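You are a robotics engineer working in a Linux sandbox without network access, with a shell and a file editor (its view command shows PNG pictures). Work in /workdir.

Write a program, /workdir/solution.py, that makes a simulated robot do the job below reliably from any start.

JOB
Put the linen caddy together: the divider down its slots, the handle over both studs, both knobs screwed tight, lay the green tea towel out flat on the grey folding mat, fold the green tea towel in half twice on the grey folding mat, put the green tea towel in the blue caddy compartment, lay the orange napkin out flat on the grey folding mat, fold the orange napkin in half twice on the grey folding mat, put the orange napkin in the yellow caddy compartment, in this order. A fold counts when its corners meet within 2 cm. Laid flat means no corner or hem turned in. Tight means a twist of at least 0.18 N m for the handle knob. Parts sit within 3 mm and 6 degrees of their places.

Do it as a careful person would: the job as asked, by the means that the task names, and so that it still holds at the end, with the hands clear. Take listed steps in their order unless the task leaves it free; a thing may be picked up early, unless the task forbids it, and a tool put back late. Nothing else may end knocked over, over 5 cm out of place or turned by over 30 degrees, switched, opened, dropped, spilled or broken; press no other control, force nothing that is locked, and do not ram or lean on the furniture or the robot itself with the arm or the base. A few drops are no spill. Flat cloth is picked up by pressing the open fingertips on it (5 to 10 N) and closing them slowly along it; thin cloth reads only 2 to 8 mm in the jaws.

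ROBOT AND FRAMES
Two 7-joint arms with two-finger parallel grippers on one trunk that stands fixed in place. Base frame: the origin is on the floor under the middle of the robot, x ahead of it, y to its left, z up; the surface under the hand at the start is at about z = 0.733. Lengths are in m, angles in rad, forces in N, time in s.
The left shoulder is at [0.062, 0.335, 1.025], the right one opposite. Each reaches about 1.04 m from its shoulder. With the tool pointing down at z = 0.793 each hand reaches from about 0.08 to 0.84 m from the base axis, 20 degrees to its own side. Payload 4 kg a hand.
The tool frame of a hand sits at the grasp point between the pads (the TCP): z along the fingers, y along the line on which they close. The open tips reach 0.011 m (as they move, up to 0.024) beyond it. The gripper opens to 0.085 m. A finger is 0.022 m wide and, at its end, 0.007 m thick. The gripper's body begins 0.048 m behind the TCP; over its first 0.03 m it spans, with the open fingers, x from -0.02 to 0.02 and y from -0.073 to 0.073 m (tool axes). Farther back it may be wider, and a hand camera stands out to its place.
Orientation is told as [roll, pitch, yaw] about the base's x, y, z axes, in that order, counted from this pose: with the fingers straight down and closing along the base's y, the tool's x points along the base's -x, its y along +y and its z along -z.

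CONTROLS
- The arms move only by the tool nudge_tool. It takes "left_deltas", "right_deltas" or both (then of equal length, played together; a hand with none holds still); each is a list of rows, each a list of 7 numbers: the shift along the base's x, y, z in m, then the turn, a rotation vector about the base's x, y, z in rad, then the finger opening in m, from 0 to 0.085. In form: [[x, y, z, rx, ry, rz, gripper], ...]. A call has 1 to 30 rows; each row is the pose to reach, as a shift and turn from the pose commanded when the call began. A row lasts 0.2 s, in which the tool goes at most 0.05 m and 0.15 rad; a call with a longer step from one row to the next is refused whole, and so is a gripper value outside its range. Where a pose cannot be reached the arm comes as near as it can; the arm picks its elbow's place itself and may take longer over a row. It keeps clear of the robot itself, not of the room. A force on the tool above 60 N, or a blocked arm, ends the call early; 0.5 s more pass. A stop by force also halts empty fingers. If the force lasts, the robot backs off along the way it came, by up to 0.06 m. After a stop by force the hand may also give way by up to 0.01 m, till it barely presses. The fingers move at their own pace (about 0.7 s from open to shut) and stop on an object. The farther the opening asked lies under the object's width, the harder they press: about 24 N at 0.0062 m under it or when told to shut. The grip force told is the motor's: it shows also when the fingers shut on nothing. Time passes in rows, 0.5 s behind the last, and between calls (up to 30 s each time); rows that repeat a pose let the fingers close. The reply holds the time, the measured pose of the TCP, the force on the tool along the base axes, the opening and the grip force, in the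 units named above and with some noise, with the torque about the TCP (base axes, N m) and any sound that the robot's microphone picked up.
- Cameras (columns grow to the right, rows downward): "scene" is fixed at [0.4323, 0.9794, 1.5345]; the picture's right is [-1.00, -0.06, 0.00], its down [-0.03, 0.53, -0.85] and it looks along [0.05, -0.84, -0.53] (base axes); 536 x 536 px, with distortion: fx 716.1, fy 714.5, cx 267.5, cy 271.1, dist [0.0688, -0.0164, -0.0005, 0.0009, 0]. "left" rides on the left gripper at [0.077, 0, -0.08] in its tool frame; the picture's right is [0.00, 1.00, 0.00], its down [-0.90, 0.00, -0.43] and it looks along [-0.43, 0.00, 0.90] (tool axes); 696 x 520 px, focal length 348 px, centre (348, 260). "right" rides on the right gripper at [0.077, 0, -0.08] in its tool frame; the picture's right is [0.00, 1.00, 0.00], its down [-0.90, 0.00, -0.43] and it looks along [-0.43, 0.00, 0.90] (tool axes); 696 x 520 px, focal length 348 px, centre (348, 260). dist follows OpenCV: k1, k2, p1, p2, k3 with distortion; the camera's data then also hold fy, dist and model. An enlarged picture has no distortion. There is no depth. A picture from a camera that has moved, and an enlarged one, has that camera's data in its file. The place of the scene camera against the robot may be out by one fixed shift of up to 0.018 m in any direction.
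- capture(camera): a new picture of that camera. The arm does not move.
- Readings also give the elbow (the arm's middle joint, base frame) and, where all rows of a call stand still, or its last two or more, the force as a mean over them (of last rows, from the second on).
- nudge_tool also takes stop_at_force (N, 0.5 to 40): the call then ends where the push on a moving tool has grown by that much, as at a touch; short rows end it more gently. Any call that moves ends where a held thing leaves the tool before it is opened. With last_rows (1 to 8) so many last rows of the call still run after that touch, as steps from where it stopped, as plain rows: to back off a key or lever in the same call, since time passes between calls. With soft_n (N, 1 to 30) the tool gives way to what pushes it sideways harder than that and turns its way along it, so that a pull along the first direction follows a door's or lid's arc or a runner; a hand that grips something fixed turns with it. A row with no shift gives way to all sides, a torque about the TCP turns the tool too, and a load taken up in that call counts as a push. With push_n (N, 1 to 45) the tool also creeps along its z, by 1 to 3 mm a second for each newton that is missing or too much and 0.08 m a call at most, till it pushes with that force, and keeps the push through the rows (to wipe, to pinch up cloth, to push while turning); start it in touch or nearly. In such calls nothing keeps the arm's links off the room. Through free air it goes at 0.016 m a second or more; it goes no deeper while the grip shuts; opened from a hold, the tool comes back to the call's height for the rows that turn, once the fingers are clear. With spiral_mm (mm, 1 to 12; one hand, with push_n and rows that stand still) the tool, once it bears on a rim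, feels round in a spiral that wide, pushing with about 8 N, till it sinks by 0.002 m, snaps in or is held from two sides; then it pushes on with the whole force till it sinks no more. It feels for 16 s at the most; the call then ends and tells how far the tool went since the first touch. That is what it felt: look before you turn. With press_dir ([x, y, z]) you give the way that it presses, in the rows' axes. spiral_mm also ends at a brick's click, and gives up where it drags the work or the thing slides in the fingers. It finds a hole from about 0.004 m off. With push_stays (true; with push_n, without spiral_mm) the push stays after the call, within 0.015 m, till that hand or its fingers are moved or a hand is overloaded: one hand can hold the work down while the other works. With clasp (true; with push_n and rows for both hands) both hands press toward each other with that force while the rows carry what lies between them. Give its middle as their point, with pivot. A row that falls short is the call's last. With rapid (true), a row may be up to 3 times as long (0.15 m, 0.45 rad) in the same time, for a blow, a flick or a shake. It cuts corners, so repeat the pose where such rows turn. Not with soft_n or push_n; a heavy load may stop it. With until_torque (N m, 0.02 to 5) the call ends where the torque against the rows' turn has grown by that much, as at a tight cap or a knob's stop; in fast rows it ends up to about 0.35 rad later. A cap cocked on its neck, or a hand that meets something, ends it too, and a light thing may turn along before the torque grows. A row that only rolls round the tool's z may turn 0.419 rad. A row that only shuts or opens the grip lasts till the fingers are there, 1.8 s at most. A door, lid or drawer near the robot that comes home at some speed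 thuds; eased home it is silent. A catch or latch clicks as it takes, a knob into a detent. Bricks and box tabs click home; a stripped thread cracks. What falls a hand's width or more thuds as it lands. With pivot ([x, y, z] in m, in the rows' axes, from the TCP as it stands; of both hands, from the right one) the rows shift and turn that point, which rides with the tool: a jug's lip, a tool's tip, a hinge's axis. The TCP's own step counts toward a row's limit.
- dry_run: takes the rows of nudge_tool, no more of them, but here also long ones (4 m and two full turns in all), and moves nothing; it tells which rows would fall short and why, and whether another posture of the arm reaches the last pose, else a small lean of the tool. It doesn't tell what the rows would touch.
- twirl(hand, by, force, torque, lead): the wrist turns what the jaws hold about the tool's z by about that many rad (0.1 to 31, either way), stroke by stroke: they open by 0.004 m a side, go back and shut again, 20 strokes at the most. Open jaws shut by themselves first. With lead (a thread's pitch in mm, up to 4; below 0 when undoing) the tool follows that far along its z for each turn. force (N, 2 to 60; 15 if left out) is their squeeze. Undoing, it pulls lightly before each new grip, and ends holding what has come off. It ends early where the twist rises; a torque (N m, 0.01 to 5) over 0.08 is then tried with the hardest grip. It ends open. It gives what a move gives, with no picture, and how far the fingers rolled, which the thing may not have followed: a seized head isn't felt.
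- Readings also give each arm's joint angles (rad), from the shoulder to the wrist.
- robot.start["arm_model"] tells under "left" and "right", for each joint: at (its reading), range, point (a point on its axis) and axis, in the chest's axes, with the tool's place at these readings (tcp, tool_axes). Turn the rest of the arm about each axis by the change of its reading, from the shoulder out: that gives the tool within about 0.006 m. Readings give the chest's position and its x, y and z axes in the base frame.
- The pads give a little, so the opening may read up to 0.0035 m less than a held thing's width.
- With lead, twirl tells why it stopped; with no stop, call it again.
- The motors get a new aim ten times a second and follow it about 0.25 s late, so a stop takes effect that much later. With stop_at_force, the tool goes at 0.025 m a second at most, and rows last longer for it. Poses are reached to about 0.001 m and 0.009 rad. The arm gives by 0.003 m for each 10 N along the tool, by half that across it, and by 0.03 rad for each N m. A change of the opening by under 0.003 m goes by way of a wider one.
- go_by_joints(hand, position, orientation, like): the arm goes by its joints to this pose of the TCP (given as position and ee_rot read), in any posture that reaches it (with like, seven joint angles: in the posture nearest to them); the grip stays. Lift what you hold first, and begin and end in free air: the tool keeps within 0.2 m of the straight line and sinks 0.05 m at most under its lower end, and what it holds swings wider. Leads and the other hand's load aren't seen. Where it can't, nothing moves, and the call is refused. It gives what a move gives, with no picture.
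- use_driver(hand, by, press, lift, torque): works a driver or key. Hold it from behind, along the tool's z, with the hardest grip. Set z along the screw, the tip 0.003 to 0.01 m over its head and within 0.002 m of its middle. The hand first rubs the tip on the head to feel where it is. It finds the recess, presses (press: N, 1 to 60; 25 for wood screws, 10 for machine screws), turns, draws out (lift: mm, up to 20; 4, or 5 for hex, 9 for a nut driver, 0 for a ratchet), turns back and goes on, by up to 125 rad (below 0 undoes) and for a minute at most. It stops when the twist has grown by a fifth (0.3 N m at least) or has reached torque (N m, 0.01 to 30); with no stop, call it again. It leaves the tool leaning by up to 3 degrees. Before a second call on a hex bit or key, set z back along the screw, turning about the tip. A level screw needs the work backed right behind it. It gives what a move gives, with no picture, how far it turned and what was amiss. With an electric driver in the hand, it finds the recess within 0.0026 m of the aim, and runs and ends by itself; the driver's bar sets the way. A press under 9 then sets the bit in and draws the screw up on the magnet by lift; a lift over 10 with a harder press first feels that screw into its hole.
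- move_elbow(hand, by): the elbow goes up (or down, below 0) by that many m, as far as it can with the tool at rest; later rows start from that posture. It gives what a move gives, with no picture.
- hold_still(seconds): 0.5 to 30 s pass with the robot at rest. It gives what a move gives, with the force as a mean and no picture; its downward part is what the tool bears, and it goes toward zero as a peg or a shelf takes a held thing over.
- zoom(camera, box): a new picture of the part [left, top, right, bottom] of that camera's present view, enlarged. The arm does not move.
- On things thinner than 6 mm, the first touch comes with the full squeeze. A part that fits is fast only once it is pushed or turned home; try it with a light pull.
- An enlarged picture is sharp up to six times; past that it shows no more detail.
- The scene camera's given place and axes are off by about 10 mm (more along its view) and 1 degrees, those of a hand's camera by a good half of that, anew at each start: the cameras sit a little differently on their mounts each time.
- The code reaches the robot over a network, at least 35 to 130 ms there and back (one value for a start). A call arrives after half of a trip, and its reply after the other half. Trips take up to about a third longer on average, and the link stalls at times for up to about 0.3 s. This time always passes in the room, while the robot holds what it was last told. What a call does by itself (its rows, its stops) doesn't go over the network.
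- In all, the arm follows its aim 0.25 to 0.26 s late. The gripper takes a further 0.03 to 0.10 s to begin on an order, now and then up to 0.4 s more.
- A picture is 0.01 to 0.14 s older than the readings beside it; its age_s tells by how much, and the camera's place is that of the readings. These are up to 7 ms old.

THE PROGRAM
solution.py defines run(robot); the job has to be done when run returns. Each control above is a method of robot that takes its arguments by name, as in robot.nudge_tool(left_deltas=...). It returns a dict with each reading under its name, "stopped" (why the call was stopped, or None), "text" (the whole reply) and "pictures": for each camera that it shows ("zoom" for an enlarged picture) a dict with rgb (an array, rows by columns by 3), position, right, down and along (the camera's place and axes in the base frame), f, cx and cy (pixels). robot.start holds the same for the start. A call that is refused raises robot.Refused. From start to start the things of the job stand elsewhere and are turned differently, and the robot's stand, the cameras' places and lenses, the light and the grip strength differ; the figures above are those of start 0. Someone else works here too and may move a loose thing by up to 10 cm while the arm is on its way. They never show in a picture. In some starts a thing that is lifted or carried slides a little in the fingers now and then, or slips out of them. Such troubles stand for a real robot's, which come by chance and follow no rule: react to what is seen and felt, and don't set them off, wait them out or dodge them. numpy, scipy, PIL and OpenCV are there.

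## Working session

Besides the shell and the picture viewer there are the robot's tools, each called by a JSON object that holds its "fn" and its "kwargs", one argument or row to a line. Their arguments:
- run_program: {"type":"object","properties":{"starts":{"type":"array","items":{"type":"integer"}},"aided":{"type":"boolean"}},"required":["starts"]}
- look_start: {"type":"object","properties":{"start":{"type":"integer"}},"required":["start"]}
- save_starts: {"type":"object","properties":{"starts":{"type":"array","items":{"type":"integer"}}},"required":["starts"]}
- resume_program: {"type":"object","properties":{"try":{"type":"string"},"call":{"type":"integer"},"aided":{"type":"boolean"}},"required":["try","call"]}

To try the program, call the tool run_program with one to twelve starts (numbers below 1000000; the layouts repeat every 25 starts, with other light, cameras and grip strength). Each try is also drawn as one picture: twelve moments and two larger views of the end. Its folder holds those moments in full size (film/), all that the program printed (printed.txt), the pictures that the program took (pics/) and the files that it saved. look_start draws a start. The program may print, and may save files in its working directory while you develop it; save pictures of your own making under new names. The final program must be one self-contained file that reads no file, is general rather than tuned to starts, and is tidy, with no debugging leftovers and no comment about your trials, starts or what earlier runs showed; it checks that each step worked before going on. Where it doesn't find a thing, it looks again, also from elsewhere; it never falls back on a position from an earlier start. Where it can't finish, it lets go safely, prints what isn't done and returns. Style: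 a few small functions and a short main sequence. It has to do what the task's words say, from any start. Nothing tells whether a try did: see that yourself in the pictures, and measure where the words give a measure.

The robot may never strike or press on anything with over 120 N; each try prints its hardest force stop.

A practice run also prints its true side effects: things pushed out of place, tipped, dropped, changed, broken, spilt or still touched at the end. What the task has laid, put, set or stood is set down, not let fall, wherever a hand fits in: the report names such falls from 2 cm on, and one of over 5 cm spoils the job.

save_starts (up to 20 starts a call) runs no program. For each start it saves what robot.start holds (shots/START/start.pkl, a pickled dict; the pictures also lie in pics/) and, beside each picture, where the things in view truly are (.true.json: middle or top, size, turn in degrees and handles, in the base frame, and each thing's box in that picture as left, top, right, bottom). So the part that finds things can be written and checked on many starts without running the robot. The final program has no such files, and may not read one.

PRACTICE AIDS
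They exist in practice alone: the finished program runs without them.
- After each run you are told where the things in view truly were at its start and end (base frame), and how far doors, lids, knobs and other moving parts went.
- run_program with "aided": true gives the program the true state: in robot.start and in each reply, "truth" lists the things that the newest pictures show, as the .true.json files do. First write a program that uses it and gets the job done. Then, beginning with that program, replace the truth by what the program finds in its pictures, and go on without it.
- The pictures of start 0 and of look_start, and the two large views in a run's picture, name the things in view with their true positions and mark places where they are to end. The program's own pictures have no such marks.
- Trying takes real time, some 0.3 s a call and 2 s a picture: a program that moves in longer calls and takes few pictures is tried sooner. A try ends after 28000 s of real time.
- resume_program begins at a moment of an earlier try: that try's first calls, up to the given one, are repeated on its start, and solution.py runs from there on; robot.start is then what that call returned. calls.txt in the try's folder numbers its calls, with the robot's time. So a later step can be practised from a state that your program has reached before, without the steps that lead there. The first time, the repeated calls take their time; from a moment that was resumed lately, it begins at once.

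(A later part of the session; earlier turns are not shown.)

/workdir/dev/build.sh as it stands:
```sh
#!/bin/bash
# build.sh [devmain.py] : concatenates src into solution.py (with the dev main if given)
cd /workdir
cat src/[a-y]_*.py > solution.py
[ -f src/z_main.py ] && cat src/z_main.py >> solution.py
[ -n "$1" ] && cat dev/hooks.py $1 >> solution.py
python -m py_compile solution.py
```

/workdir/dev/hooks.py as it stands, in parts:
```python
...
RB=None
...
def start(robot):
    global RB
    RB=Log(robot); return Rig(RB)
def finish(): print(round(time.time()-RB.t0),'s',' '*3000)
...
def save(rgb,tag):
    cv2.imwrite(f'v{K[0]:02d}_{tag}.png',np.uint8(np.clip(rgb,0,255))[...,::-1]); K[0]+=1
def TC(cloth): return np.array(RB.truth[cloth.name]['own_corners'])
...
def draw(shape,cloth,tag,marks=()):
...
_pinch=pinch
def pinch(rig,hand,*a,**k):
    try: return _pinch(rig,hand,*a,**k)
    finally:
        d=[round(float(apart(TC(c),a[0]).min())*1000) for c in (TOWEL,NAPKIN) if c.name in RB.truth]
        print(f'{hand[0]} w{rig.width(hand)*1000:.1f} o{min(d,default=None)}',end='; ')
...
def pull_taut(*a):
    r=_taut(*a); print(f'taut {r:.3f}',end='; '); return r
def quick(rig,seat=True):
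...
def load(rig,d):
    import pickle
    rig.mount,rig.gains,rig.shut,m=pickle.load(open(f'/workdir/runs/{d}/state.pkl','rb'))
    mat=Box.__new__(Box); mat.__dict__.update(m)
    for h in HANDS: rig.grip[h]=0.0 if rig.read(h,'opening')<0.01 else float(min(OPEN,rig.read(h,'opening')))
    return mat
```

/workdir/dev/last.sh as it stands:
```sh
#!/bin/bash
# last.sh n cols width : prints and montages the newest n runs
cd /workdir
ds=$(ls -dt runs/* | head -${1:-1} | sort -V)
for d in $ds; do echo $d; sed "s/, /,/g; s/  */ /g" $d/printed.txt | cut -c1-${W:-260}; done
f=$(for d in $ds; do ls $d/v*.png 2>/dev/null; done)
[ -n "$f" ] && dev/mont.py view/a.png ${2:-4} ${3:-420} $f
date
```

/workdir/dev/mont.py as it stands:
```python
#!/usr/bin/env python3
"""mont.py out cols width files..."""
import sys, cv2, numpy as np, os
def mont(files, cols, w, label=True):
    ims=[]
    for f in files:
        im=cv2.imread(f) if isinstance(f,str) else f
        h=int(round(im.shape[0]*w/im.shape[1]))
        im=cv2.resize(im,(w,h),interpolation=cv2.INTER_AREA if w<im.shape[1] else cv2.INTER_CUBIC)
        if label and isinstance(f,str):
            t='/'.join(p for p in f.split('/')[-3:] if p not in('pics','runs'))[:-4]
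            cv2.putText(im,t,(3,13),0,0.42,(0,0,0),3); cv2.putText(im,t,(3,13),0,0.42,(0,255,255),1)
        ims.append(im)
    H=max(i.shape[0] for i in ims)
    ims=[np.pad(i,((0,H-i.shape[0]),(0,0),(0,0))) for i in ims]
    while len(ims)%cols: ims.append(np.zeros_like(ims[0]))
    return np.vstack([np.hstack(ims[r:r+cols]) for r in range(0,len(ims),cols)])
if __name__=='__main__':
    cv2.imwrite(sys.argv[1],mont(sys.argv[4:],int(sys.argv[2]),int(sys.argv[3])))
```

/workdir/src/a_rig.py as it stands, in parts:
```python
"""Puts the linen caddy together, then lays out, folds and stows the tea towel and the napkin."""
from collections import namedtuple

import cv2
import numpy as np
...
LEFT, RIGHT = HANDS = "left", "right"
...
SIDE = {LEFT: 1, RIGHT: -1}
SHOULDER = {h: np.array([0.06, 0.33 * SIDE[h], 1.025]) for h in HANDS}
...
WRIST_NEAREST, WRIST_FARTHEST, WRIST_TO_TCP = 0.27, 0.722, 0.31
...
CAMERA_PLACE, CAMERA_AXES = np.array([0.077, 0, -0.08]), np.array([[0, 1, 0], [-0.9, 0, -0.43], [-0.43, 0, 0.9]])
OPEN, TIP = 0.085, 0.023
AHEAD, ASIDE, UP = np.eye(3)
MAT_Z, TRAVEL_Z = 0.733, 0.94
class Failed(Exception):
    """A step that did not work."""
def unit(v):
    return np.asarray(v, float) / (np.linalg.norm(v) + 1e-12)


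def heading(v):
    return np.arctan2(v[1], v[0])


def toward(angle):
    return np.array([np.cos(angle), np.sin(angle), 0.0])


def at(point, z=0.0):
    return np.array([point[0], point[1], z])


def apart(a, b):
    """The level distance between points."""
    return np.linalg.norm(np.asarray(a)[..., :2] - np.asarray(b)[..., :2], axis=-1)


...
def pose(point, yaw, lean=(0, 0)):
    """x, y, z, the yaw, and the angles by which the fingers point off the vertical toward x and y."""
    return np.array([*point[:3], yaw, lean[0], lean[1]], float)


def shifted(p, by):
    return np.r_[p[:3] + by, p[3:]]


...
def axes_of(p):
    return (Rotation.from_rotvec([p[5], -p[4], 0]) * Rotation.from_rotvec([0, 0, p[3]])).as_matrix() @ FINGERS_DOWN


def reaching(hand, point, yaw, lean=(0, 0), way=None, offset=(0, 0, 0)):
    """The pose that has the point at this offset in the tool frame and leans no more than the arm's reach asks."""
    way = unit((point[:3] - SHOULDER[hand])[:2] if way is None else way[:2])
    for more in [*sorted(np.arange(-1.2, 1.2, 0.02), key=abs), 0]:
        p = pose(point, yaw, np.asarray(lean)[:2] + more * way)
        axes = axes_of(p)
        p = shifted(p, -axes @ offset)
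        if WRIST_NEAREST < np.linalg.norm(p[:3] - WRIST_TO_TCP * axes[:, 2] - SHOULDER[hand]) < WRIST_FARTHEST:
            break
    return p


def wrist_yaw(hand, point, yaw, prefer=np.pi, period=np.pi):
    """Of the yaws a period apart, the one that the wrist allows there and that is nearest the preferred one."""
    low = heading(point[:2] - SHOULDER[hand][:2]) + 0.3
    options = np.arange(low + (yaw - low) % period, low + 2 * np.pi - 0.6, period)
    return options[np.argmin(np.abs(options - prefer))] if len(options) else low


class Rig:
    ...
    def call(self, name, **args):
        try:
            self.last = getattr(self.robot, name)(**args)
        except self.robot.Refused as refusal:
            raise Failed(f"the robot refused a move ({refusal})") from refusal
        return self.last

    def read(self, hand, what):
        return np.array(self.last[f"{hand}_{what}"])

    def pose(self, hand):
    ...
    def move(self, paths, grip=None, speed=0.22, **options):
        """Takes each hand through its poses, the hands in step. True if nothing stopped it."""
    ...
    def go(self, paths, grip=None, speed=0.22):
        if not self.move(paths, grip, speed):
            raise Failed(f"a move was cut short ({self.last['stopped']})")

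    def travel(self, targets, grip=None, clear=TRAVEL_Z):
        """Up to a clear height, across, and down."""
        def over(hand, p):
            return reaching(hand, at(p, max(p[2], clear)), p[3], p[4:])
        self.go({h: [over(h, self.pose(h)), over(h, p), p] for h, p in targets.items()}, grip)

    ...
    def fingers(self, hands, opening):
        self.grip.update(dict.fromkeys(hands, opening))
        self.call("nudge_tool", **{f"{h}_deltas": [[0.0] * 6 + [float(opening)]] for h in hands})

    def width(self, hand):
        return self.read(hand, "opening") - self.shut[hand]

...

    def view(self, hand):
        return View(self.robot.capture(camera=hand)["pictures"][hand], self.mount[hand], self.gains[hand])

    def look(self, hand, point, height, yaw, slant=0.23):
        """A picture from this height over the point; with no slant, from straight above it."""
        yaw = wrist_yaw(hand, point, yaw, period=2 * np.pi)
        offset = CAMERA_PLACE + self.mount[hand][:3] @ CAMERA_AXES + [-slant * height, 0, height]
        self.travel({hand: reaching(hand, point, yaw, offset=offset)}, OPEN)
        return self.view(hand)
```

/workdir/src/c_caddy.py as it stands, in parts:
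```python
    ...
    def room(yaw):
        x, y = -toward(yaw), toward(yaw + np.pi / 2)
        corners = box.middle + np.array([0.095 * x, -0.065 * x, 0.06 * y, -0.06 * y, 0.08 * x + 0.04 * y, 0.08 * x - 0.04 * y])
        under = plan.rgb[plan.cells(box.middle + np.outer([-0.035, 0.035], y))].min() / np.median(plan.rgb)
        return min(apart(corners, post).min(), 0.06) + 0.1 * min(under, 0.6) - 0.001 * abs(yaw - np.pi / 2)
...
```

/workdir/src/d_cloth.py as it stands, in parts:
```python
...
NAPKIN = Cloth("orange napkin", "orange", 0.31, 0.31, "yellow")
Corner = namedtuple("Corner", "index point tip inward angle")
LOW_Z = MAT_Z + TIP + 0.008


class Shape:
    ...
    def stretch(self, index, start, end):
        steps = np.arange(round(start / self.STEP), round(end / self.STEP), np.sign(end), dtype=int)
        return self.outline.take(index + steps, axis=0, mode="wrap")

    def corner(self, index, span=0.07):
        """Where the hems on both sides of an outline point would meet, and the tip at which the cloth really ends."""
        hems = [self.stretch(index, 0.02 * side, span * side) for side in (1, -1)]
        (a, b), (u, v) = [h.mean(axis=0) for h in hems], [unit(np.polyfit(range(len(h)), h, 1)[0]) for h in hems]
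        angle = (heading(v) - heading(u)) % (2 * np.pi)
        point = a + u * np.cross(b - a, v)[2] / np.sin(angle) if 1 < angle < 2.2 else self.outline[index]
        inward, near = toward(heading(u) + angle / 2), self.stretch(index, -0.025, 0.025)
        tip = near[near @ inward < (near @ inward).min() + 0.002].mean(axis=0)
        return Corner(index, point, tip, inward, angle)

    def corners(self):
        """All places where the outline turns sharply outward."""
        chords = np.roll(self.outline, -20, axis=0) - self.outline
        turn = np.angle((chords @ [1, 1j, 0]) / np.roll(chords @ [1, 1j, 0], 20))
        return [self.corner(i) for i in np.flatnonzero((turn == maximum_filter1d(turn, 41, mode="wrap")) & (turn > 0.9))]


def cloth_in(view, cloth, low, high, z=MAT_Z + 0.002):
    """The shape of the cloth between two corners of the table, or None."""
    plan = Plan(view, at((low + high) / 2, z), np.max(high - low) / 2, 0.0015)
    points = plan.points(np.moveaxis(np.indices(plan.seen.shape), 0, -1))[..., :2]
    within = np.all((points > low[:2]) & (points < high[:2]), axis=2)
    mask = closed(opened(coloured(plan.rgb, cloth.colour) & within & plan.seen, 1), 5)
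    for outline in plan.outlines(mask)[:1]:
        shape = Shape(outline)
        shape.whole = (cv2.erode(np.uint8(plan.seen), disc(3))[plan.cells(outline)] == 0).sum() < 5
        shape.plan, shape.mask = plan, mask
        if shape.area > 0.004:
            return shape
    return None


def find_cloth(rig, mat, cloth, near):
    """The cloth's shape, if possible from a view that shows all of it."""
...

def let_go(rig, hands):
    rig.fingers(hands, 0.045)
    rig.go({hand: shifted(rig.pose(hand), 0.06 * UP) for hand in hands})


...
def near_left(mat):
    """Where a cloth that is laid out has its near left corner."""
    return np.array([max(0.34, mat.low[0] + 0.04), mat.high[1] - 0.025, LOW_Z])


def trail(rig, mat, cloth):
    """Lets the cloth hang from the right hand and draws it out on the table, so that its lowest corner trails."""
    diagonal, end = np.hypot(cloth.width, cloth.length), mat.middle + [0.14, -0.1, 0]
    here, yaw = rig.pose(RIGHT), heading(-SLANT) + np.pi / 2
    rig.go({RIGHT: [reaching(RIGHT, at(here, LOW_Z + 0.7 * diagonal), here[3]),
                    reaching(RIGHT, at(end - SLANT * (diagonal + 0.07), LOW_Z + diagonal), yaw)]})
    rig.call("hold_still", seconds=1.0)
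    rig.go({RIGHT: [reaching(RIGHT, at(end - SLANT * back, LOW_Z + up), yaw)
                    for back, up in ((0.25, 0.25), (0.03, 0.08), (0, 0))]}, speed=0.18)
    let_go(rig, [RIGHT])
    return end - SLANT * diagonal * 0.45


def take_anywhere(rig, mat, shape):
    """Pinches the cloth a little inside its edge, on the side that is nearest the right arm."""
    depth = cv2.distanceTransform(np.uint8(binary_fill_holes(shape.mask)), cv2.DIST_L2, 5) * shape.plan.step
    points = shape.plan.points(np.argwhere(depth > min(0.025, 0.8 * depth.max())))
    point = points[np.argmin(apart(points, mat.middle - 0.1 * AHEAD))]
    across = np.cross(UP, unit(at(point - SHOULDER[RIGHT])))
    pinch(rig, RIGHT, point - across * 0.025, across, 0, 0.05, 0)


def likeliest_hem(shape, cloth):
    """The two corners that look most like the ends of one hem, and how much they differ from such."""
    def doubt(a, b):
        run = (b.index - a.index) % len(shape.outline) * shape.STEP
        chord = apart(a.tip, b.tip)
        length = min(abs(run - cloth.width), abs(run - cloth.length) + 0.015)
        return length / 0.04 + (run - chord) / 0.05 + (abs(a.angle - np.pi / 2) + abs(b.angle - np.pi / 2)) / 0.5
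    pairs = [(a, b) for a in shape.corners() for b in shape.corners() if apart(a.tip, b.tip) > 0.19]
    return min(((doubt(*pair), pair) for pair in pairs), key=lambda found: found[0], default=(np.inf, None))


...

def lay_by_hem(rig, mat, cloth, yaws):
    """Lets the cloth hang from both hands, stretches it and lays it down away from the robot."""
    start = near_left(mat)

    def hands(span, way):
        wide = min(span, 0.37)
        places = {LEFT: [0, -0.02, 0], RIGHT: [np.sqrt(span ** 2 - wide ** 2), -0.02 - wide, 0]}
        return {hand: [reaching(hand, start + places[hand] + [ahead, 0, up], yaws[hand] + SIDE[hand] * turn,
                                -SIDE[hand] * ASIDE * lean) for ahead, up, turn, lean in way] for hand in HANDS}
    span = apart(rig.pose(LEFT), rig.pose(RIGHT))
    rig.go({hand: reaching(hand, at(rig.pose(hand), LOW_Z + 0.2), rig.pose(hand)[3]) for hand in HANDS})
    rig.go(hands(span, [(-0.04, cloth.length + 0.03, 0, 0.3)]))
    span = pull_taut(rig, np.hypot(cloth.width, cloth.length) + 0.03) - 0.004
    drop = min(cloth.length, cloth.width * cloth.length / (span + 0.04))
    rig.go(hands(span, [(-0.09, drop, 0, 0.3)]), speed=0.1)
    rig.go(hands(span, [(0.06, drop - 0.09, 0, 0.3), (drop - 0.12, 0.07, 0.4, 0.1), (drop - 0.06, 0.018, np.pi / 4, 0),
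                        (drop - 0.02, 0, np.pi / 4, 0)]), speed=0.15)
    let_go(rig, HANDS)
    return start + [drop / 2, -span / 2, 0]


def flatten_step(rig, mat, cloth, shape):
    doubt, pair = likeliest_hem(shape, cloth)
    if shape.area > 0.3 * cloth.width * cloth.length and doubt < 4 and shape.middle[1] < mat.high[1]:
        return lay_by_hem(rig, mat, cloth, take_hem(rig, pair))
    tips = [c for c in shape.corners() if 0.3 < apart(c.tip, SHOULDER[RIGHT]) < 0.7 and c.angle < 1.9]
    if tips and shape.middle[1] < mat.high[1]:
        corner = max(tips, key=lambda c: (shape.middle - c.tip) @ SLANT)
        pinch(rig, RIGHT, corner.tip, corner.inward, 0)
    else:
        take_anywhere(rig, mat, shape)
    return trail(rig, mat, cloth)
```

View /workdir/view/a.png

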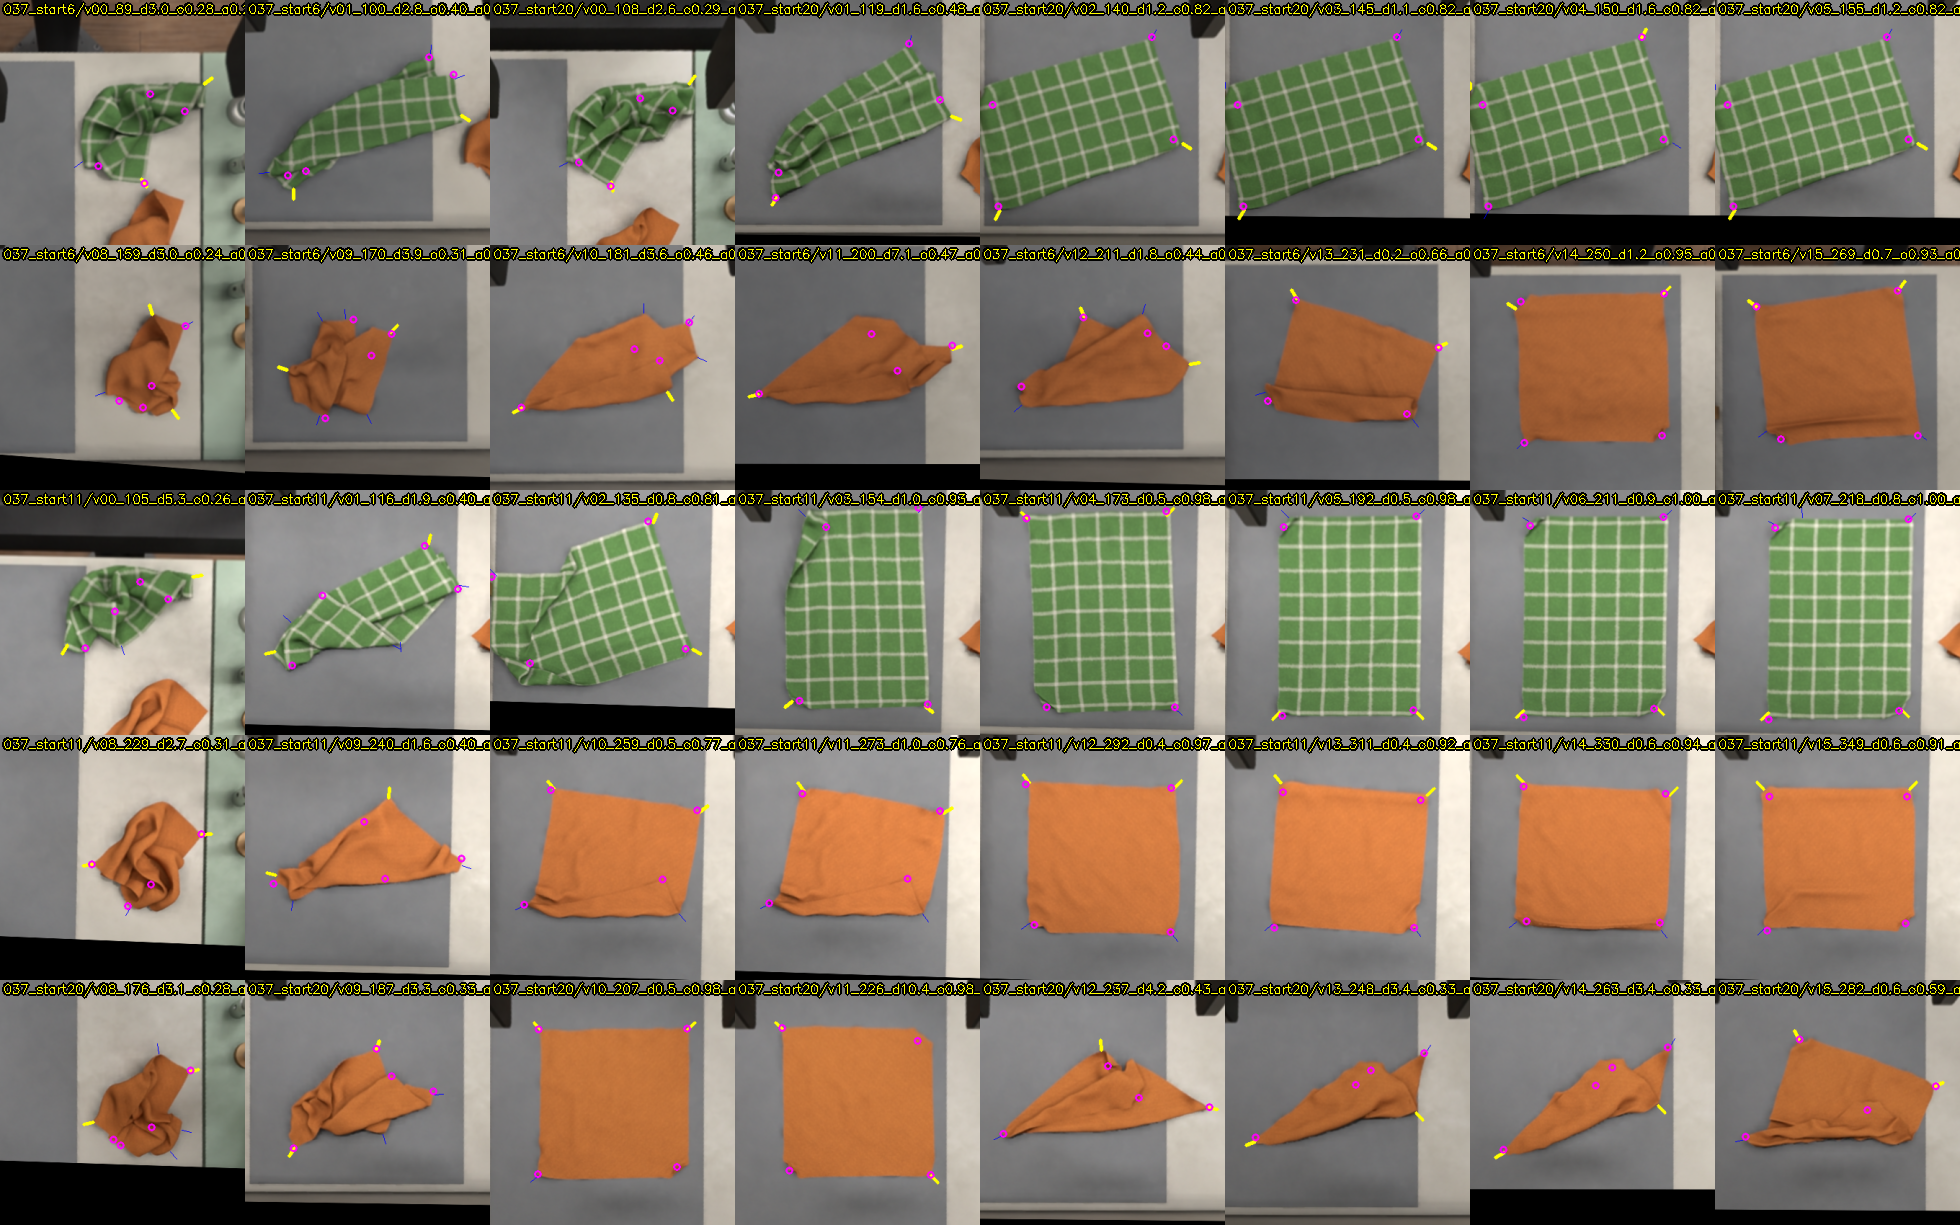

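```bash
cd /workdir && python - <<'E'
import pickle,numpy as np
np.set_printoptions(precision=3,suppress=True,linewidth=200)
s=pickle.load(open('shots/3/start.pkl','rb'))
for h in('left','right'):
    m=s['arm_model'][h]
    for k,v in m.items():
        if isinstance(v,list) and isinstance(v[0],dict):
            for j in v: print(h,j)
        else: print(h,k,v)
import glob
for f in sorted(glob.glob('shots/*/start.pkl'),key=lambda f:int(f.split('/')[1]))[:25:2]:
    s=pickle.load(open(f,'rb')); print(f.split('/')[1],s['left_joint angles'],s['right_joint angles'])
E
ls runs/037_start20/film; dev/mont.py view/b.png 2 700 runs/037_start20/film/$(ls runs/037_start20/film | sed -n 6p) shots/20/pics/000_scene.png
```

```text
left at [0.14277, 0.61087, -0.52342, 1.30202, 0.30159, 1.30638, 2.4754]
left range [[-3.05433, 3.05433], [-2.19911, 2.19911], [-3.05433, 3.05433], [0.03491, 2.53073], [-3.05433, 3.05433], [-2.04204, 2.04204], [-3.05433, 3.05433]]
left point [[0.06, 0.33, -0.1284], [0.0608, 0.3353, 0.0], [0.1811, 0.3245, 0.1723], [0.2972, 0.3022, 0.3465], [0.4521, 0.1729, 0.2938], [0.5324, 0.1096, 0.2662], [0.5323, 0.1094, 0.0987]]
left axis [[0.0, 0.0, -1.0], [0.1423, 0.9898, 0.0], [0.5677, -0.0816, 0.8192], [0.5286, 0.799, -0.2867], [0.7592, -0.5961, -0.2614], [0.6175, 0.7865, 0.0001], [0.0001, 0.0, -1.0]]
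left slides [False, False, False, False, False, False, False]
left tcp [0.5323, 0.1095, -0.0433]
left tool_axes [[-1.0, -0.0005, -0.0001], [-0.0005, 1.0, 0.0], [0.0001, 0.0, -1.0]]
right at [2.0567, -0.67352, 1.35787, 1.67656, 0.65729, 1.61792, 2.42252]
right range [[-3.05433, 3.05433], [-2.19911, 2.19911], [-3.05433, 3.05433], [0.03491, 2.53073], [-3.05433, 3.05433], [-2.04204, 2.04204], [-3.05433, 3.05433]]
right point [[0.06, -0.33, -0.1284], [0.0648, -0.3275, 0.0], [0.1317, -0.4406, 0.1644], [0.1895, -0.5529, 0.3328], [0.3428, -0.4122, 0.3468], [0.4223, -0.3424, 0.3519], [0.4224, -0.3423, 0.1844]]
right axis [[0.0, 0.0, 1.0], [-0.8843, -0.467, 0.0], [-0.2913, 0.5516, -0.7816], [-0.5436, 0.5769, 0.6097], [-0.752, -0.6574, -0.0485], [-0.6581, 0.7529, -0.0007], [-0.0015, -0.0003, 1.0]]
right slides [False, False, False, False, False, False, False]
right tcp [0.4226, -0.3422, 0.0424]
right tool_axes [[-1.0, 0.0008, -0.0015], [0.0008, 1.0, 0.0003], [0.0015, 0.0003, -1.0]]
0 [0.393, 0.478, -0.332, 1.431, 0.157, 1.258, 2.403] [0.852, 0.421, 1.304, 1.642, -0.412, 1.395, -2.637]
2 [0.319, 0.408, -0.38, 1.347, 0.15, 1.414, 2.447] [-0.845, 0.583, -1.517, 1.531, 0.581, 1.574, 2.482]
4 [0.143, 0.614, -0.539, 1.283, 0.311, 1.325, 2.466] [0.798, 0.4, 1.185, 1.681, -0.38, 1.321, -2.684]
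6 [0.087, 0.602, -0.59, 1.307, 0.33, 1.328, 2.466] [-0.705, 0.606, -1.422, 1.517, 0.599, 1.531, 2.429]
8 [0.379, 0.457, -0.351, 1.37, 0.155, 1.34, 2.409] [0.038, 0.625, 0.667, 1.293, -0.38, 1.347, -2.524]
10 [0.682, 0.323, -0.113, 1.48, 0.037, 1.34, 2.342] [0.508, 0.414, 0.937, 1.485, -0.333, 1.41, -2.698]
12 [0.349, 0.49, -0.387, 1.468, 0.19, 1.222, 2.381] [0.463, 0.421, 0.895, 1.627, -0.342, 1.26, -2.646]
14 [-0.017, 0.4, -0.747, 1.482, 0.274, 1.367, 2.398] [0.513, 0.48, 0.895, 1.562, -0.384, 1.285, -2.704]
16 [0.396, 0.496, -0.349, 1.422, 0.173, 1.253, 2.381] [0.511, 0.435, 0.941, 1.546, -0.356, 1.342, -2.674]
18 [0.897, 0.401, 0.141, 1.566, -0.059, 1.178, 2.396] [0.539, 0.374, 1.112, 1.58, -0.339, 1.4, -2.538]
20 [0.387, 0.461, -0.344, 1.367, 0.154, 1.34, 2.407] [0.271, 0.623, 0.892, 1.356, -0.48, 1.386, -2.527]
22 [0.391, 0.499, -0.351, 1.44, 0.175, 1.234, 2.381] [0.689, 0.67, 1.286, 1.592, -0.653, 1.379, -2.471]
24 [0.426, 0.67, -0.312, 0.867, 0.192, 1.627, 2.478] [2.101, -0.606, 1.433, 1.6, 0.6, 1.623, 2.48]
00_0s.png
01_25s.png
02_54s.png
03_79s.png
04_105s.png
05_132s.png
06_176s.png
07_227s.png
08_290s.png
09_368s.png
10_459s.png
11_552s.png
```

View /workdir/view/b.png

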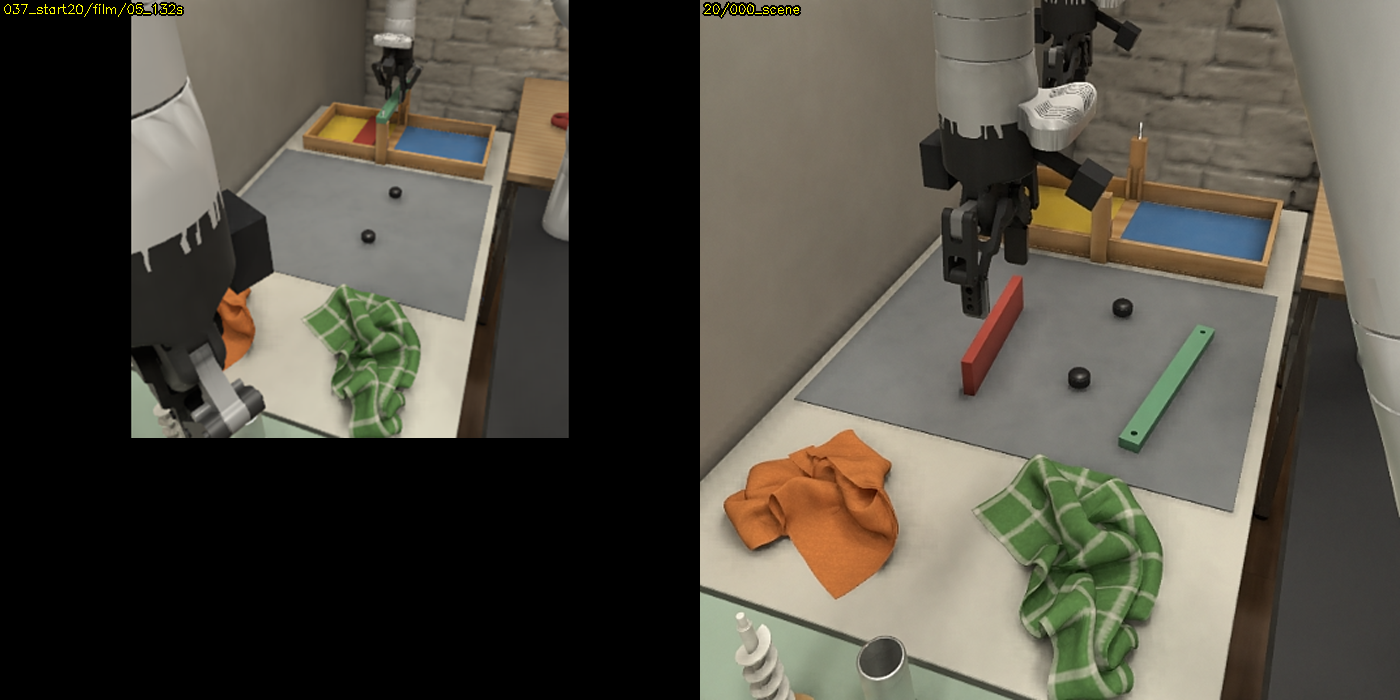

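```bash
cd /workdir && cat >> dev/hooks.py <<'E'
def snap(rig,point,size=0.05,cam='scene',tag=''):
    p=RB._r.start['pictures'].get('scene') if cam=='scene' and 'scene' in RB._r.start.get('pictures',{}) else None
    if p is None:
        if cam!='scene' or not hasattr(snap,'p'): p=RB.capture(camera=cam)['pictures'][cam]
        if cam=='scene': p=snap.p=getattr(snap,'p',p)
    l=np.array([p[k] for k in('right','down','along')])@(np.array(point)-p['position']); u=np.array([p['cx'],p['cy']])+p['f']*l[:2]/l[2]; r=max(p['f']*size/l[2],12)
    H,W=p['rgb'].shape[:2]; u=np.clip(u,r,[W-r,H-r])
    save(RB.zoom(camera=cam,box=[int(u[0]-r),int(u[1]-r),int(u[0]+r),int(u[1]+r)])['pictures']['zoom']['rgb'],f'{RB.n}{tag}')
E
cat > dev/m_r.py <<'E'
def run(robot):
    rig=start(robot)
    try:
        mat=load(rig,'037_start6'); cloth=NAPKIN
        shape=find_cloth(rig,mat,cloth,mat.middle+[-0.1,0.03,0]); draw(shape,cloth,'')
        print(TC(cloth))
        for c in shape.corners():
            print(c.point,c.tip,c.angle)
            rig.travel({RIGHT:reaching(RIGHT,at(c.tip+toward(heading(c.inward)+np.pi/2)*0.05,0.80),wrist_yaw(RIGHT,c.tip,heading(c.inward)-np.pi/2,period=2*np.pi))},OPEN)
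            snap(rig,c.tip+c.inward*0.01,0.045,'right')
    except Exception: traceback.print_exc(file=sys.stdout,limit=-3)
    finish()
E
dev/build.sh dev/m_r.py
```

```text
(no output)
```

{"fn": "resume_program", "kwargs": {
  "try": "037_start6",
  "call": 250,
  "aided": true
}}

```text
start 6: the program ran to its end; ended at 542 s after 12 calls; force stops 0; side effects: none; picture: runs/038_start6/film.png
truly, at the start (base frame, m): caddy divider middle [0.769, -0.275, 0.761], turned -43.0 degrees; caddy handle middle [0.668, -0.131, 0.741], turned -6.0 degrees; handle knob middle [0.518, -0.296, 0.744], turned 41.0 degrees; handle knob middle [0.634, -0.26, 0.744], turned 119.0 degrees; green tea towel middle [0.492, 0.18, 0.747], its own corners [[0.475, 0.269, 0.731], [0.44, 0.197, 0.732], [0.589, 0.089, 0.731], [0.626, 0.186, 0.732]], 28% lying open; grey folding mat top [0.65, -0.185, 0.733], turned -90.0 degrees; blue caddy compartment top [0.529, -0.545, 0.736], turned -90.0 degrees; orange napkin middle [0.76, 0.183, 0.749], its own corners [[0.788, 0.201, 0.73], [0.819, 0.133, 0.734], [0.832, 0.182, 0.75], [0.663, 0.271, 0.731]], 24% lying open; yellow caddy compartment top [0.772, -0.545, 0.736], turned -90.0 degrees; fountain tower middle [0.59, 0.378, 0.797], turned -90.0 degrees; fountain auger middle [0.685, 0.398, 0.819], turned -90.0 degrees; small tier middle [0.475, 0.393, 0.743], turned -90.0 degrees; peg stand middle [0.685, 0.398, 0.741], turned -90.0 degrees; medium tier middle [0.575, 0.483, 0.743], turned -90.0 degrees; linen caddy middle [0.64, -0.545, 0.805], turned -90.0 degrees
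truly, at the end (base frame, m): caddy divider middle [0.659, -0.544, 0.764], turned -90.0 degrees; caddy handle middle [0.66, -0.544, 0.858], turned -90.0 degrees; handle knob middle [0.659, -0.66, 0.883], turned 42.0 degrees; handle knob middle [0.659, -0.426, 0.883], turned 119.0 degrees; green tea towel middle [0.519, -0.566, 0.763], its own corners [[0.542, -0.562, 0.737], [0.522, -0.539, 0.74], [0.467, -0.563, 0.751], [0.5, -0.566, 0.737]], 14% lying open; grey folding mat top [0.65, -0.185, 0.733], turned -90.0 degrees; orange napkin middle [0.567, -0.145, 0.734], its own corners [[0.411, 0.004, 0.734], [0.706, 0.0, 0.745], [0.721, -0.287, 0.741], [0.428, -0.295, 0.734]], 95% lying open; yellow caddy compartment top [0.771, -0.543, 0.736], turned -90.0 degrees; small tier middle [0.475, 0.393, 0.743], turned -90.0 degrees; fountain tower middle [0.59, 0.378, 0.797], turned -90.0 degrees; fountain crown middle [0.45, 0.498, 0.742], turned -90.0 degrees; tier spacer middle [0.44, 0.593, 0.738], turned -90.0 degrees; fountain auger middle [0.685, 0.398, 0.819], turned -90.0 degrees; medium tier middle [0.575, 0.483, 0.743], turned -90.0 degrees; peg stand middle [0.685, 0.398, 0.741], turned -90.0 degrees; tier spacer middle [0.44, 0.673, 0.738], turned -90.0 degrees
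```

```bash
cd /workdir && dev/last.sh 1 5 380
```

```text
runs/038_start6
[[ 0.411 0.004 0.734]
 [ 0.706 0. 0.745]
 [ 0.721 -0.287 0.741]
 [ 0.428 -0.295 0.734]]
[ 0.4332 -0.303 0.735 ] [ 0.4459 -0.3015 0.735 ] 1.8471994143036357
[ 0.7092 -0.2906 0.735 ] [ 0.7165 -0.284 0.735 ] 1.7374720195833806
[ 0.4114 -0.0032 0.735 ] [ 0.4146 -0.0015 0.735 ] 1.6264076973695432
12 s 
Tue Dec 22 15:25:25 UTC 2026
```

View /workdir/view/a.png

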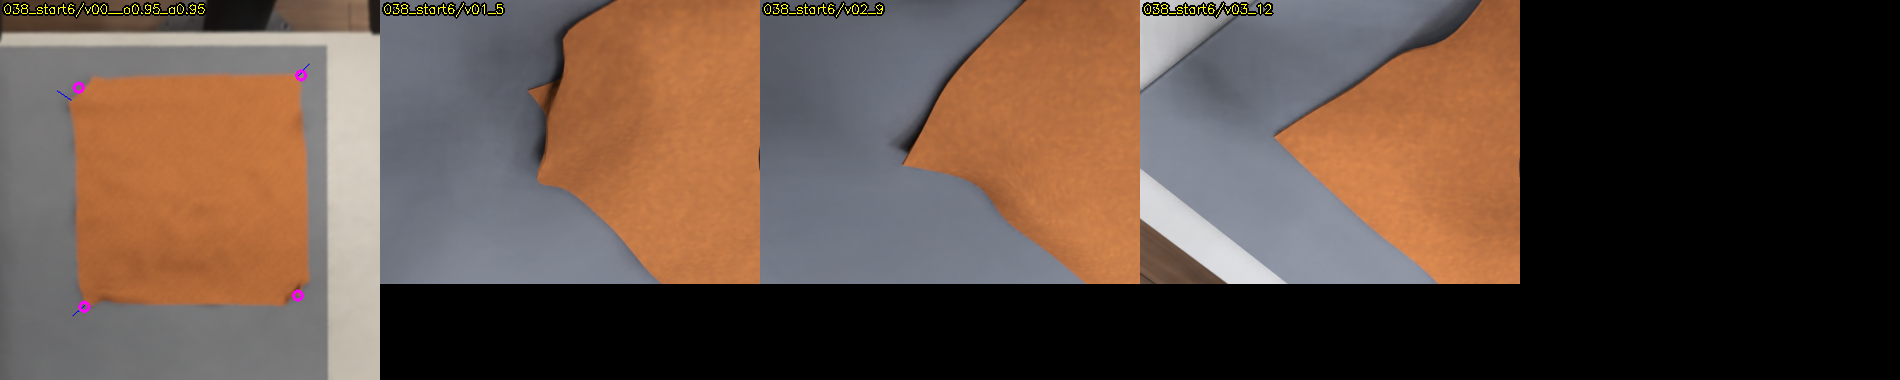

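```bash
cd /workdir && python - <<'E'
s=open('src/a_rig.py').read()
s=s.replace('''OPEN, TIP = 0.085, 0.023
''','''# Balls (x, y, z, radius in the tool frame) that cover the hand with its cameras.
HULL = np.array([[0.08, 0, -0.085, 0.025], [0.07, 0.03, -0.15, 0.028], [0.07, -0.03, -0.15, 0.028],
                 [-0.05, 0.015, -0.13, 0.032], [-0.05, -0.015, -0.13, 0.032], [0, 0.045, -0.06, 0.025],
                 [0, -0.045, -0.06, 0.025], [0, 0, -0.12, 0.048], [0, 0, -0.22, 0.05], [0, 0, -0.31, 0.06],
                 [0, 0.02, 0.005, 0.014], [0, -0.02, 0.005, 0.014]])
OPEN, TIP = 0.085, 0.023
''')
s=s.replace('''def reaching(hand''','''def hull_of(p):
    return p[:3] + HULL[:, :3] @ axes_of(p).T


def gap(p, q):
    """The room between two hands at these poses."""
    return (np.linalg.norm(hull_of(p)[:, None] - hull_of(q), axis=2) - HULL[:, 3:] - HULL[:, 3]).min()


def reaches(hand, p):
    return WRIST_NEAREST < np.linalg.norm(p[:3] - WRIST_TO_TCP * axes_of(p)[:, 2] - SHOULDER[hand]) < WRIST_FARTHEST


def reaching(hand''')
s=s.replace('''        axes = axes_of(p)
        p = shifted(p, -axes @ offset)
        if WRIST_NEAREST < np.linalg.norm(p[:3] - WRIST_TO_TCP * axes[:, 2] - SHOULDER[hand]) < WRIST_FARTHEST:
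''','''        p = shifted(p, -axes_of(p) @ offset)
        if reaches(hand, p):
''')
s=s.replace('''    def view(self, hand):''','''    def ease(self, hand):
        """Takes the arm into its plain posture, the elbow up, where it has most room to move."""
        here, joints = self.pose(hand), self.read(hand, "joint angles")
        like = [-SIDE[hand] * heading(here[:3] - SHOULDER[hand]), 0.4, 0, joints[3], 0, 1.3, joints[6]]
        if abs(joints[2]) > 0.8:
            self.call("go_by_joints", hand=hand, position=here[:3].tolist(), like=[float(q) for q in like],
                      orientation=self.read(hand, "ee_rot").tolist())

    def view(self, hand):''')
open('src/a_rig.py','w').write(s)

s=open('src/d_cloth.py').read()
a=s.index('    def corner(self'); b=s.index('def cloth_in')
s=s[:a]+'''    def corner(self, index):
        """Where the hems on both sides of an outline point would meet, and the tip at which the cloth really ends."""
        hems = [self.stretch(index, 0.03 * side, 0.09 * side) for side in (1, -1)]
        (a, b), (u, v) = [h.mean(axis=0) for h in hems], [unit(np.polyfit(range(len(h)), h, 1)[0]) for h in hems]
        angle = (heading(v) - heading(u) + 0.5) % (2 * np.pi) - 0.5
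        point = a + u * np.cross(b - a, v)[2] / np.sin(angle) if 1 < angle < 2.2 else self.outline[index]
        inward, near = toward(heading(u) + angle / 2), self.stretch(index, -0.04, 0.04)
        aside = np.abs(np.cross(near - point, inward)[:, 2])
        depth = ((near - point) @ inward)[aside < aside.min() + 0.008].min()
        return Corner(index, point, point + inward * depth, inward, angle)

    def corners(self):
        """All places where the outline turns sharply outward."""
        chords = (np.roll(self.outline, -40, axis=0) - np.roll(self.outline, -10, axis=0)) @ [1, 1j, 0]
        turn = gaussian_filter1d((np.angle(chords / np.roll(chords, 50)) + 2.2) % (2 * np.pi) - 2.2, 5, mode="wrap")
        return [self.corner(i) for i in np.flatnonzero((turn == maximum_filter1d(turn, 41, mode="wrap")) & (turn > 0.9))]


'''+s[b:]
a=s.index('def pinch('); b=s.index('def let_go')
s=s[:a]+'''def room(mat, p):
    """How far a hand at this pose is from the wall behind the mat and from the caddy beside it."""
    balls = hull_of(p)
    handle = np.maximum((balls - at([mat.middle[0] + 0.01, mat.low[1] - 0.02], 0.875)), [-1, 0, 0])
    rim = np.maximum(balls - at([0, mat.low[1] - 0.015], 0.777), 0)[:, 1:]
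    free = [mat.high[0] + 0.035 - balls[:, 0], np.linalg.norm(handle, axis=1) - 0.022, np.linalg.norm(rim, axis=1)]
    return (np.min(free, axis=0) - HULL[:, 3]).min()


def stances(hand, mat, point, inward, turn=0.0, tilt=0.0):
    """Poses with the fingertips on a point and closing this way, that leave the wrist this turn; each with its cost."""
    low = heading(point - SHOULDER[hand]) + 0.3
    for lean in np.arange(-0.6, 0.61, 0.1):
        for yaw in heading(inward) + np.pi * np.arange(-1.5, 3):
            p = pose(at(point, MAT_Z), yaw, inward * tilt + np.cross(UP, inward) * lean)
            p = shifted(p, -axes_of(p)[:, 2] * TIP)
            if low < min(yaw, yaw + turn) and max(yaw, yaw + turn) < low + 5.68 and reaches(hand, p) and room(mat, p) > 0.005:
                yield abs(lean) + 10 * max(0.025 - room(mat, p), 0), p


def touch_down(rig, hand, stance, opening):
    rig.travel({hand: shifted(stance, 0.06 * UP)}, opening, clear=0.9)
    rig.move({hand: shifted(stance, 0.018 * UP)}, speed=0.1)
    if apart(rig.pose(hand), stance) > 0.01 or rig.move({hand: shifted(stance, -0.02 * UP)}, stop_at_force=3):
        raise Failed("the arm does not get to the cloth")


def pinch(rig, hand, stance, inward, opening=INSIDE + OUTSIDE):
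    """Presses the inner fingertip on the cloth, and draws the other up to it along the table."""
    across = axes_of(stance)[:, 1]
    slide = across * np.sign(across @ inward) * opening / 2
    touch_down(rig, hand, shifted(stance, -slide), opening)
    rows = [[*map(float, slide * part), 0.0, 0.0, 0.0, opening * (1 - part)] for part in np.arange(-2, 7).clip(0) / 6]
    rig.call("nudge_tool", push_n=6, **{f"{hand}_deltas": rows})
    rig.grip[hand] = 0.0
    if rig.width(hand) < 0.0004:
        raise Failed("the pinch took no cloth")


'''+s[b:]
s=s.replace('LOW_Z = MAT_Z + TIP + 0.008\n','LOW_Z = MAT_Z + TIP + 0.008\nINSIDE, OUTSIDE, TILT = 0.03, 0.012, 0.05  # how the fingertips stand astride an edge that they pinch\n')
s=s.replace("max(0.34, mat.low[0] + 0.04)","max(0.31, mat.low[0] + 0.025)")
s=s.replace("mat.middle + [0.14, -0.1, 0]","at(near_left(mat)) + [0.3, -0.3, 0]")
s=s.replace('''    pinch(rig, RIGHT, point - across * 0.025, across, 0, 0.05, 0)
''','''    pinch(rig, RIGHT, cheapest(stances(RIGHT, mat, point + across * 0.025, across)), across, 0.05)
''')
s=s.replace('''def touch_down(''','''def cheapest(options):
    best = min(options, key=lambda option: option[0], default=None)
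    if best is None:
        raise Failed("the cloth lies where the hands cannot get at it")
    return best[1]


def touch_down(''')
a=s.index('def likeliest_hem'); b=s.index('def lay_by_hem')
s=s[:a]+'''def doubt(shape, cloth, a, b):
    """How unlike the two ends of one hem these corners look."""
    run, chord = (b.index - a.index) % len(shape.outline) * shape.STEP, apart(a.tip, b.tip)
    length = min(abs(run - cloth.width), abs(run - cloth.length) + 0.015)
    return length / 0.04 + (run - chord) / 0.05 + (abs(a.angle - np.pi / 2) + abs(b.angle - np.pi / 2)) / 0.5


def grips(mat, corners, turns):
    """The pairs of stances in which the hands can pinch their corners together, each with its cost."""
    options = [list(stances(h, mat, corners[h].tip + corners[h].inward * INSIDE, corners[h].inward, turns[h], TILT))
               for h in HANDS]
    for (a, left), (b, right) in product(*options):
        if gap(left, right) > 0.03:
            yield a + b, {LEFT: left, RIGHT: right}


def hem_grips(mat, cloth, shape):
    """The ways to take the likelier hems: cost, then the hands' corners, stances and turns to hold the hem across."""
    pairs = [(a, b) for a, b in permutations(shape.corners(), 2) if apart(a.tip, b.tip) > 0.19]
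    for pair in [pair for pair in pairs if doubt(shape, cloth, *pair) < 4]:
        for unturned, (a, b) in enumerate((pair, pair[::-1])):
            swing = wrapped(np.pi / 2 - heading(a.tip - b.tip))
            corners = {LEFT: a, RIGHT: b}
            turns = {h: swing + wrapped(-heading(c.inward) - swing, np.pi) for h, c in corners.items()}
            if abs(swing + 0.25) < 1.7:
                for cost, poses in grips(mat, corners, {h: turns[h] + SIDE[h] * np.pi / 4 for h in HANDS}):
                    yield doubt(shape, cloth, *pair) + cost + unturned + 0.3 * abs(swing), (corners, poses, turns)


'''+s[b:]
a=s.index('def flatten_step')
s=s[:a]+'''def flatten_step(rig, mat, cloth, shape):
    spread = shape.area > 0.3 * cloth.width * cloth.length and shape.middle[1] < mat.high[1]
    options = list(hem_grips(mat, cloth, shape)) if spread else []
    if not options:
        take_anywhere(rig, mat, shape)
        return trail(rig, mat, cloth)
    corners, poses, turns = cheapest(options)
    for hand in (RIGHT, LEFT):
        pinch(rig, hand, poses[hand], corners[hand].inward)
    return lay_by_hem(rig, mat, cloth, {hand: poses[hand][3] + turns[hand] for hand in HANDS})
'''
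open('src/d_cloth.py','w').write(s)
s=open('src/a_rig.py').read()
s=s.replace("from collections import namedtuple\n","from collections import namedtuple\nfrom itertools import permutations, product\n")
s=s.replace('''def toward(angle):''','''def wrapped(angle, period=2 * np.pi):
    return (angle + period / 2) % period - period / 2


def toward(angle):''')
open('src/a_rig.py','w').write(s)
h=open('dev/hooks.py').read()
a=h.index('def pinch(rig'); b=h.index('_taut=')
h=h[:a]+'''def pinch(rig,hand,*a,**k):
    try: return _pinch(rig,hand,*a,**k)
    finally: print(f'{hand[0]}{rig.width(hand)*1000:.1f}',end=' ')
'''+h[b:]
h=h.replace("print(f'taut {r:.3f}',end='; ')","print(f't{r*100:.0f}',end=' ')")
open('dev/hooks.py','w').write(h)
E
cat > dev/m_r.py <<'E'
def run(robot):
    global let_go
    rig=start(robot)
    try:
        mat=load(rig,'037_start6'); cloth=NAPKIN
        def both(tag):
            for h in HANDS: snap(rig,rig.pose(h)[:3]-0.018*UP,0.04,h,h[0]+tag)
            snap(rig,at(rig.pose(LEFT),0.745),0.05,'scene')
            print(tag,(TC(cloth)[np.argsort(-TC(cloth)[:,0])[:2]]*1000).round().tolist())
        def let_go(rig,hands):
            print([rig.pose(h)[:3] for h in HANDS])
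            both('held'); rig.fingers(HANDS,0.012); both('12'); rig.fingers(HANDS,0.045); both('45'); rig.go({h:shifted(rig.pose(h),0.06*UP) for h in HANDS})
            snap(rig,at(rig.pose(LEFT),0.745),0.05,'scene')
        for i in range(2):
            shape=find_cloth(rig,mat,cloth,mat.middle+[-0.1,0.03,0])
            t=time.time(); list(hem_grips(mat,cloth,shape)); print(time.time()-t)
            flatten_step(rig,mat,cloth,shape)
    except Exception: traceback.print_exc(file=sys.stdout,limit=-3)
    finish()
E
dev/build.sh dev/m_r.py
```

```text
(no output)
```

{"fn": "resume_program", "kwargs": {
  "try": "037_start6",
  "call": 250,
  "aided": true
}}

```text
start 6: the program ran to its end; ended at 604 s after 70 calls; force stops 0; side effects: none; picture: runs/039_start6/film.png
truly, at the start (base frame, m): caddy divider middle [0.769, -0.275, 0.761], turned -43.0 degrees; caddy handle middle [0.668, -0.131, 0.741], turned -6.0 degrees; handle knob middle [0.518, -0.296, 0.744], turned 41.0 degrees; handle knob middle [0.634, -0.26, 0.744], turned 119.0 degrees; green tea towel middle [0.492, 0.18, 0.747], its own corners [[0.475, 0.269, 0.731], [0.44, 0.197, 0.732], [0.589, 0.089, 0.731], [0.626, 0.186, 0.732]], 28% lying open; grey folding mat top [0.65, -0.185, 0.733], turned -90.0 degrees; blue caddy compartment top [0.529, -0.545, 0.736], turned -90.0 degrees; orange napkin middle [0.76, 0.183, 0.749], its own corners [[0.788, 0.201, 0.73], [0.819, 0.133, 0.734], [0.832, 0.182, 0.75], [0.663, 0.271, 0.731]], 24% lying open; yellow caddy compartment top [0.772, -0.545, 0.736], turned -90.0 degrees; fountain tower middle [0.59, 0.378, 0.797], turned -90.0 degrees; fountain auger middle [0.685, 0.398, 0.819], turned -90.0 degrees; small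 tier middle [0.475, 0.393, 0.743], turned -90.0 degrees; peg stand middle [0.685, 0.398, 0.741], turned -90.0 degrees; medium tier middle [0.575, 0.483, 0.743], turned -90.0 degrees; linen caddy middle [0.64, -0.545, 0.805], turned -90.0 degrees
truly, at the end (base frame, m): caddy divider middle [0.659, -0.544, 0.764], turned -90.0 degrees; caddy handle middle [0.66, -0.544, 0.858], turned -90.0 degrees; handle knob middle [0.659, -0.66, 0.883], turned 42.0 degrees; handle knob middle [0.659, -0.426, 0.883], turned 119.0 degrees; green tea towel middle [0.519, -0.566, 0.763], its own corners [[0.542, -0.562, 0.737], [0.522, -0.539, 0.74], [0.467, -0.563, 0.751], [0.5, -0.566, 0.737]], 14% lying open; grey folding mat top [0.65, -0.185, 0.733], turned -90.0 degrees; orange napkin middle [0.543, -0.143, 0.734], its own corners [[0.385, 0.005, 0.734], [0.682, 0.003, 0.746], [0.692, -0.282, 0.748], [0.41, -0.283, 0.734]], 97% lying open; yellow caddy compartment top [0.771, -0.543, 0.736], turned -90.0 degrees; linen caddy middle [0.639, -0.543, 0.805], turned -90.0 degrees; fountain tower middle [0.59, 0.378, 0.797], turned -90.0 degrees; fountain auger middle [0.685, 0.398, 0.819], turned -90.0 degrees; peg stand middle [0.685, 0.398, 0.741], turned -90.0 degrees; small tier middle [0.475, 0.393, 0.743], turned -90.0 degrees
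```

```bash
cd /workdir && dev/last.sh 1 5 330
```

```text
runs/039_start6
0.06967639923095703
r2.1 l1.4 t28 [array([ 0.6747,-0.0029, 0.7677]),array([ 0.6743,-0.2762, 0.7629])]
held [[673.0,-1.0,745.0],[672.0,-271.0,736.0]]
12 [[679.0,-1.0,744.0],[668.0,-269.0,737.0]]
45 [[702.0,-4.0,741.0],[679.0,-279.0,750.0]]
0.08135557174682617
r1.9 l1.7 t29 [array([ 0.6715,-0.0015, 0.7635]),array([ 0.6728,-0.2788, 0.7615])]
held [[677.0,-274.0,737.0],[672.0,-3.0,749.0]]
12 [[673.0,-6.0,749.0],[672.0,-273.0,738.0]]
45 [[692.0,-282.0,748.0],[682.0,3.0,746.0]]
103 s 
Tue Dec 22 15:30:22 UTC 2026
```

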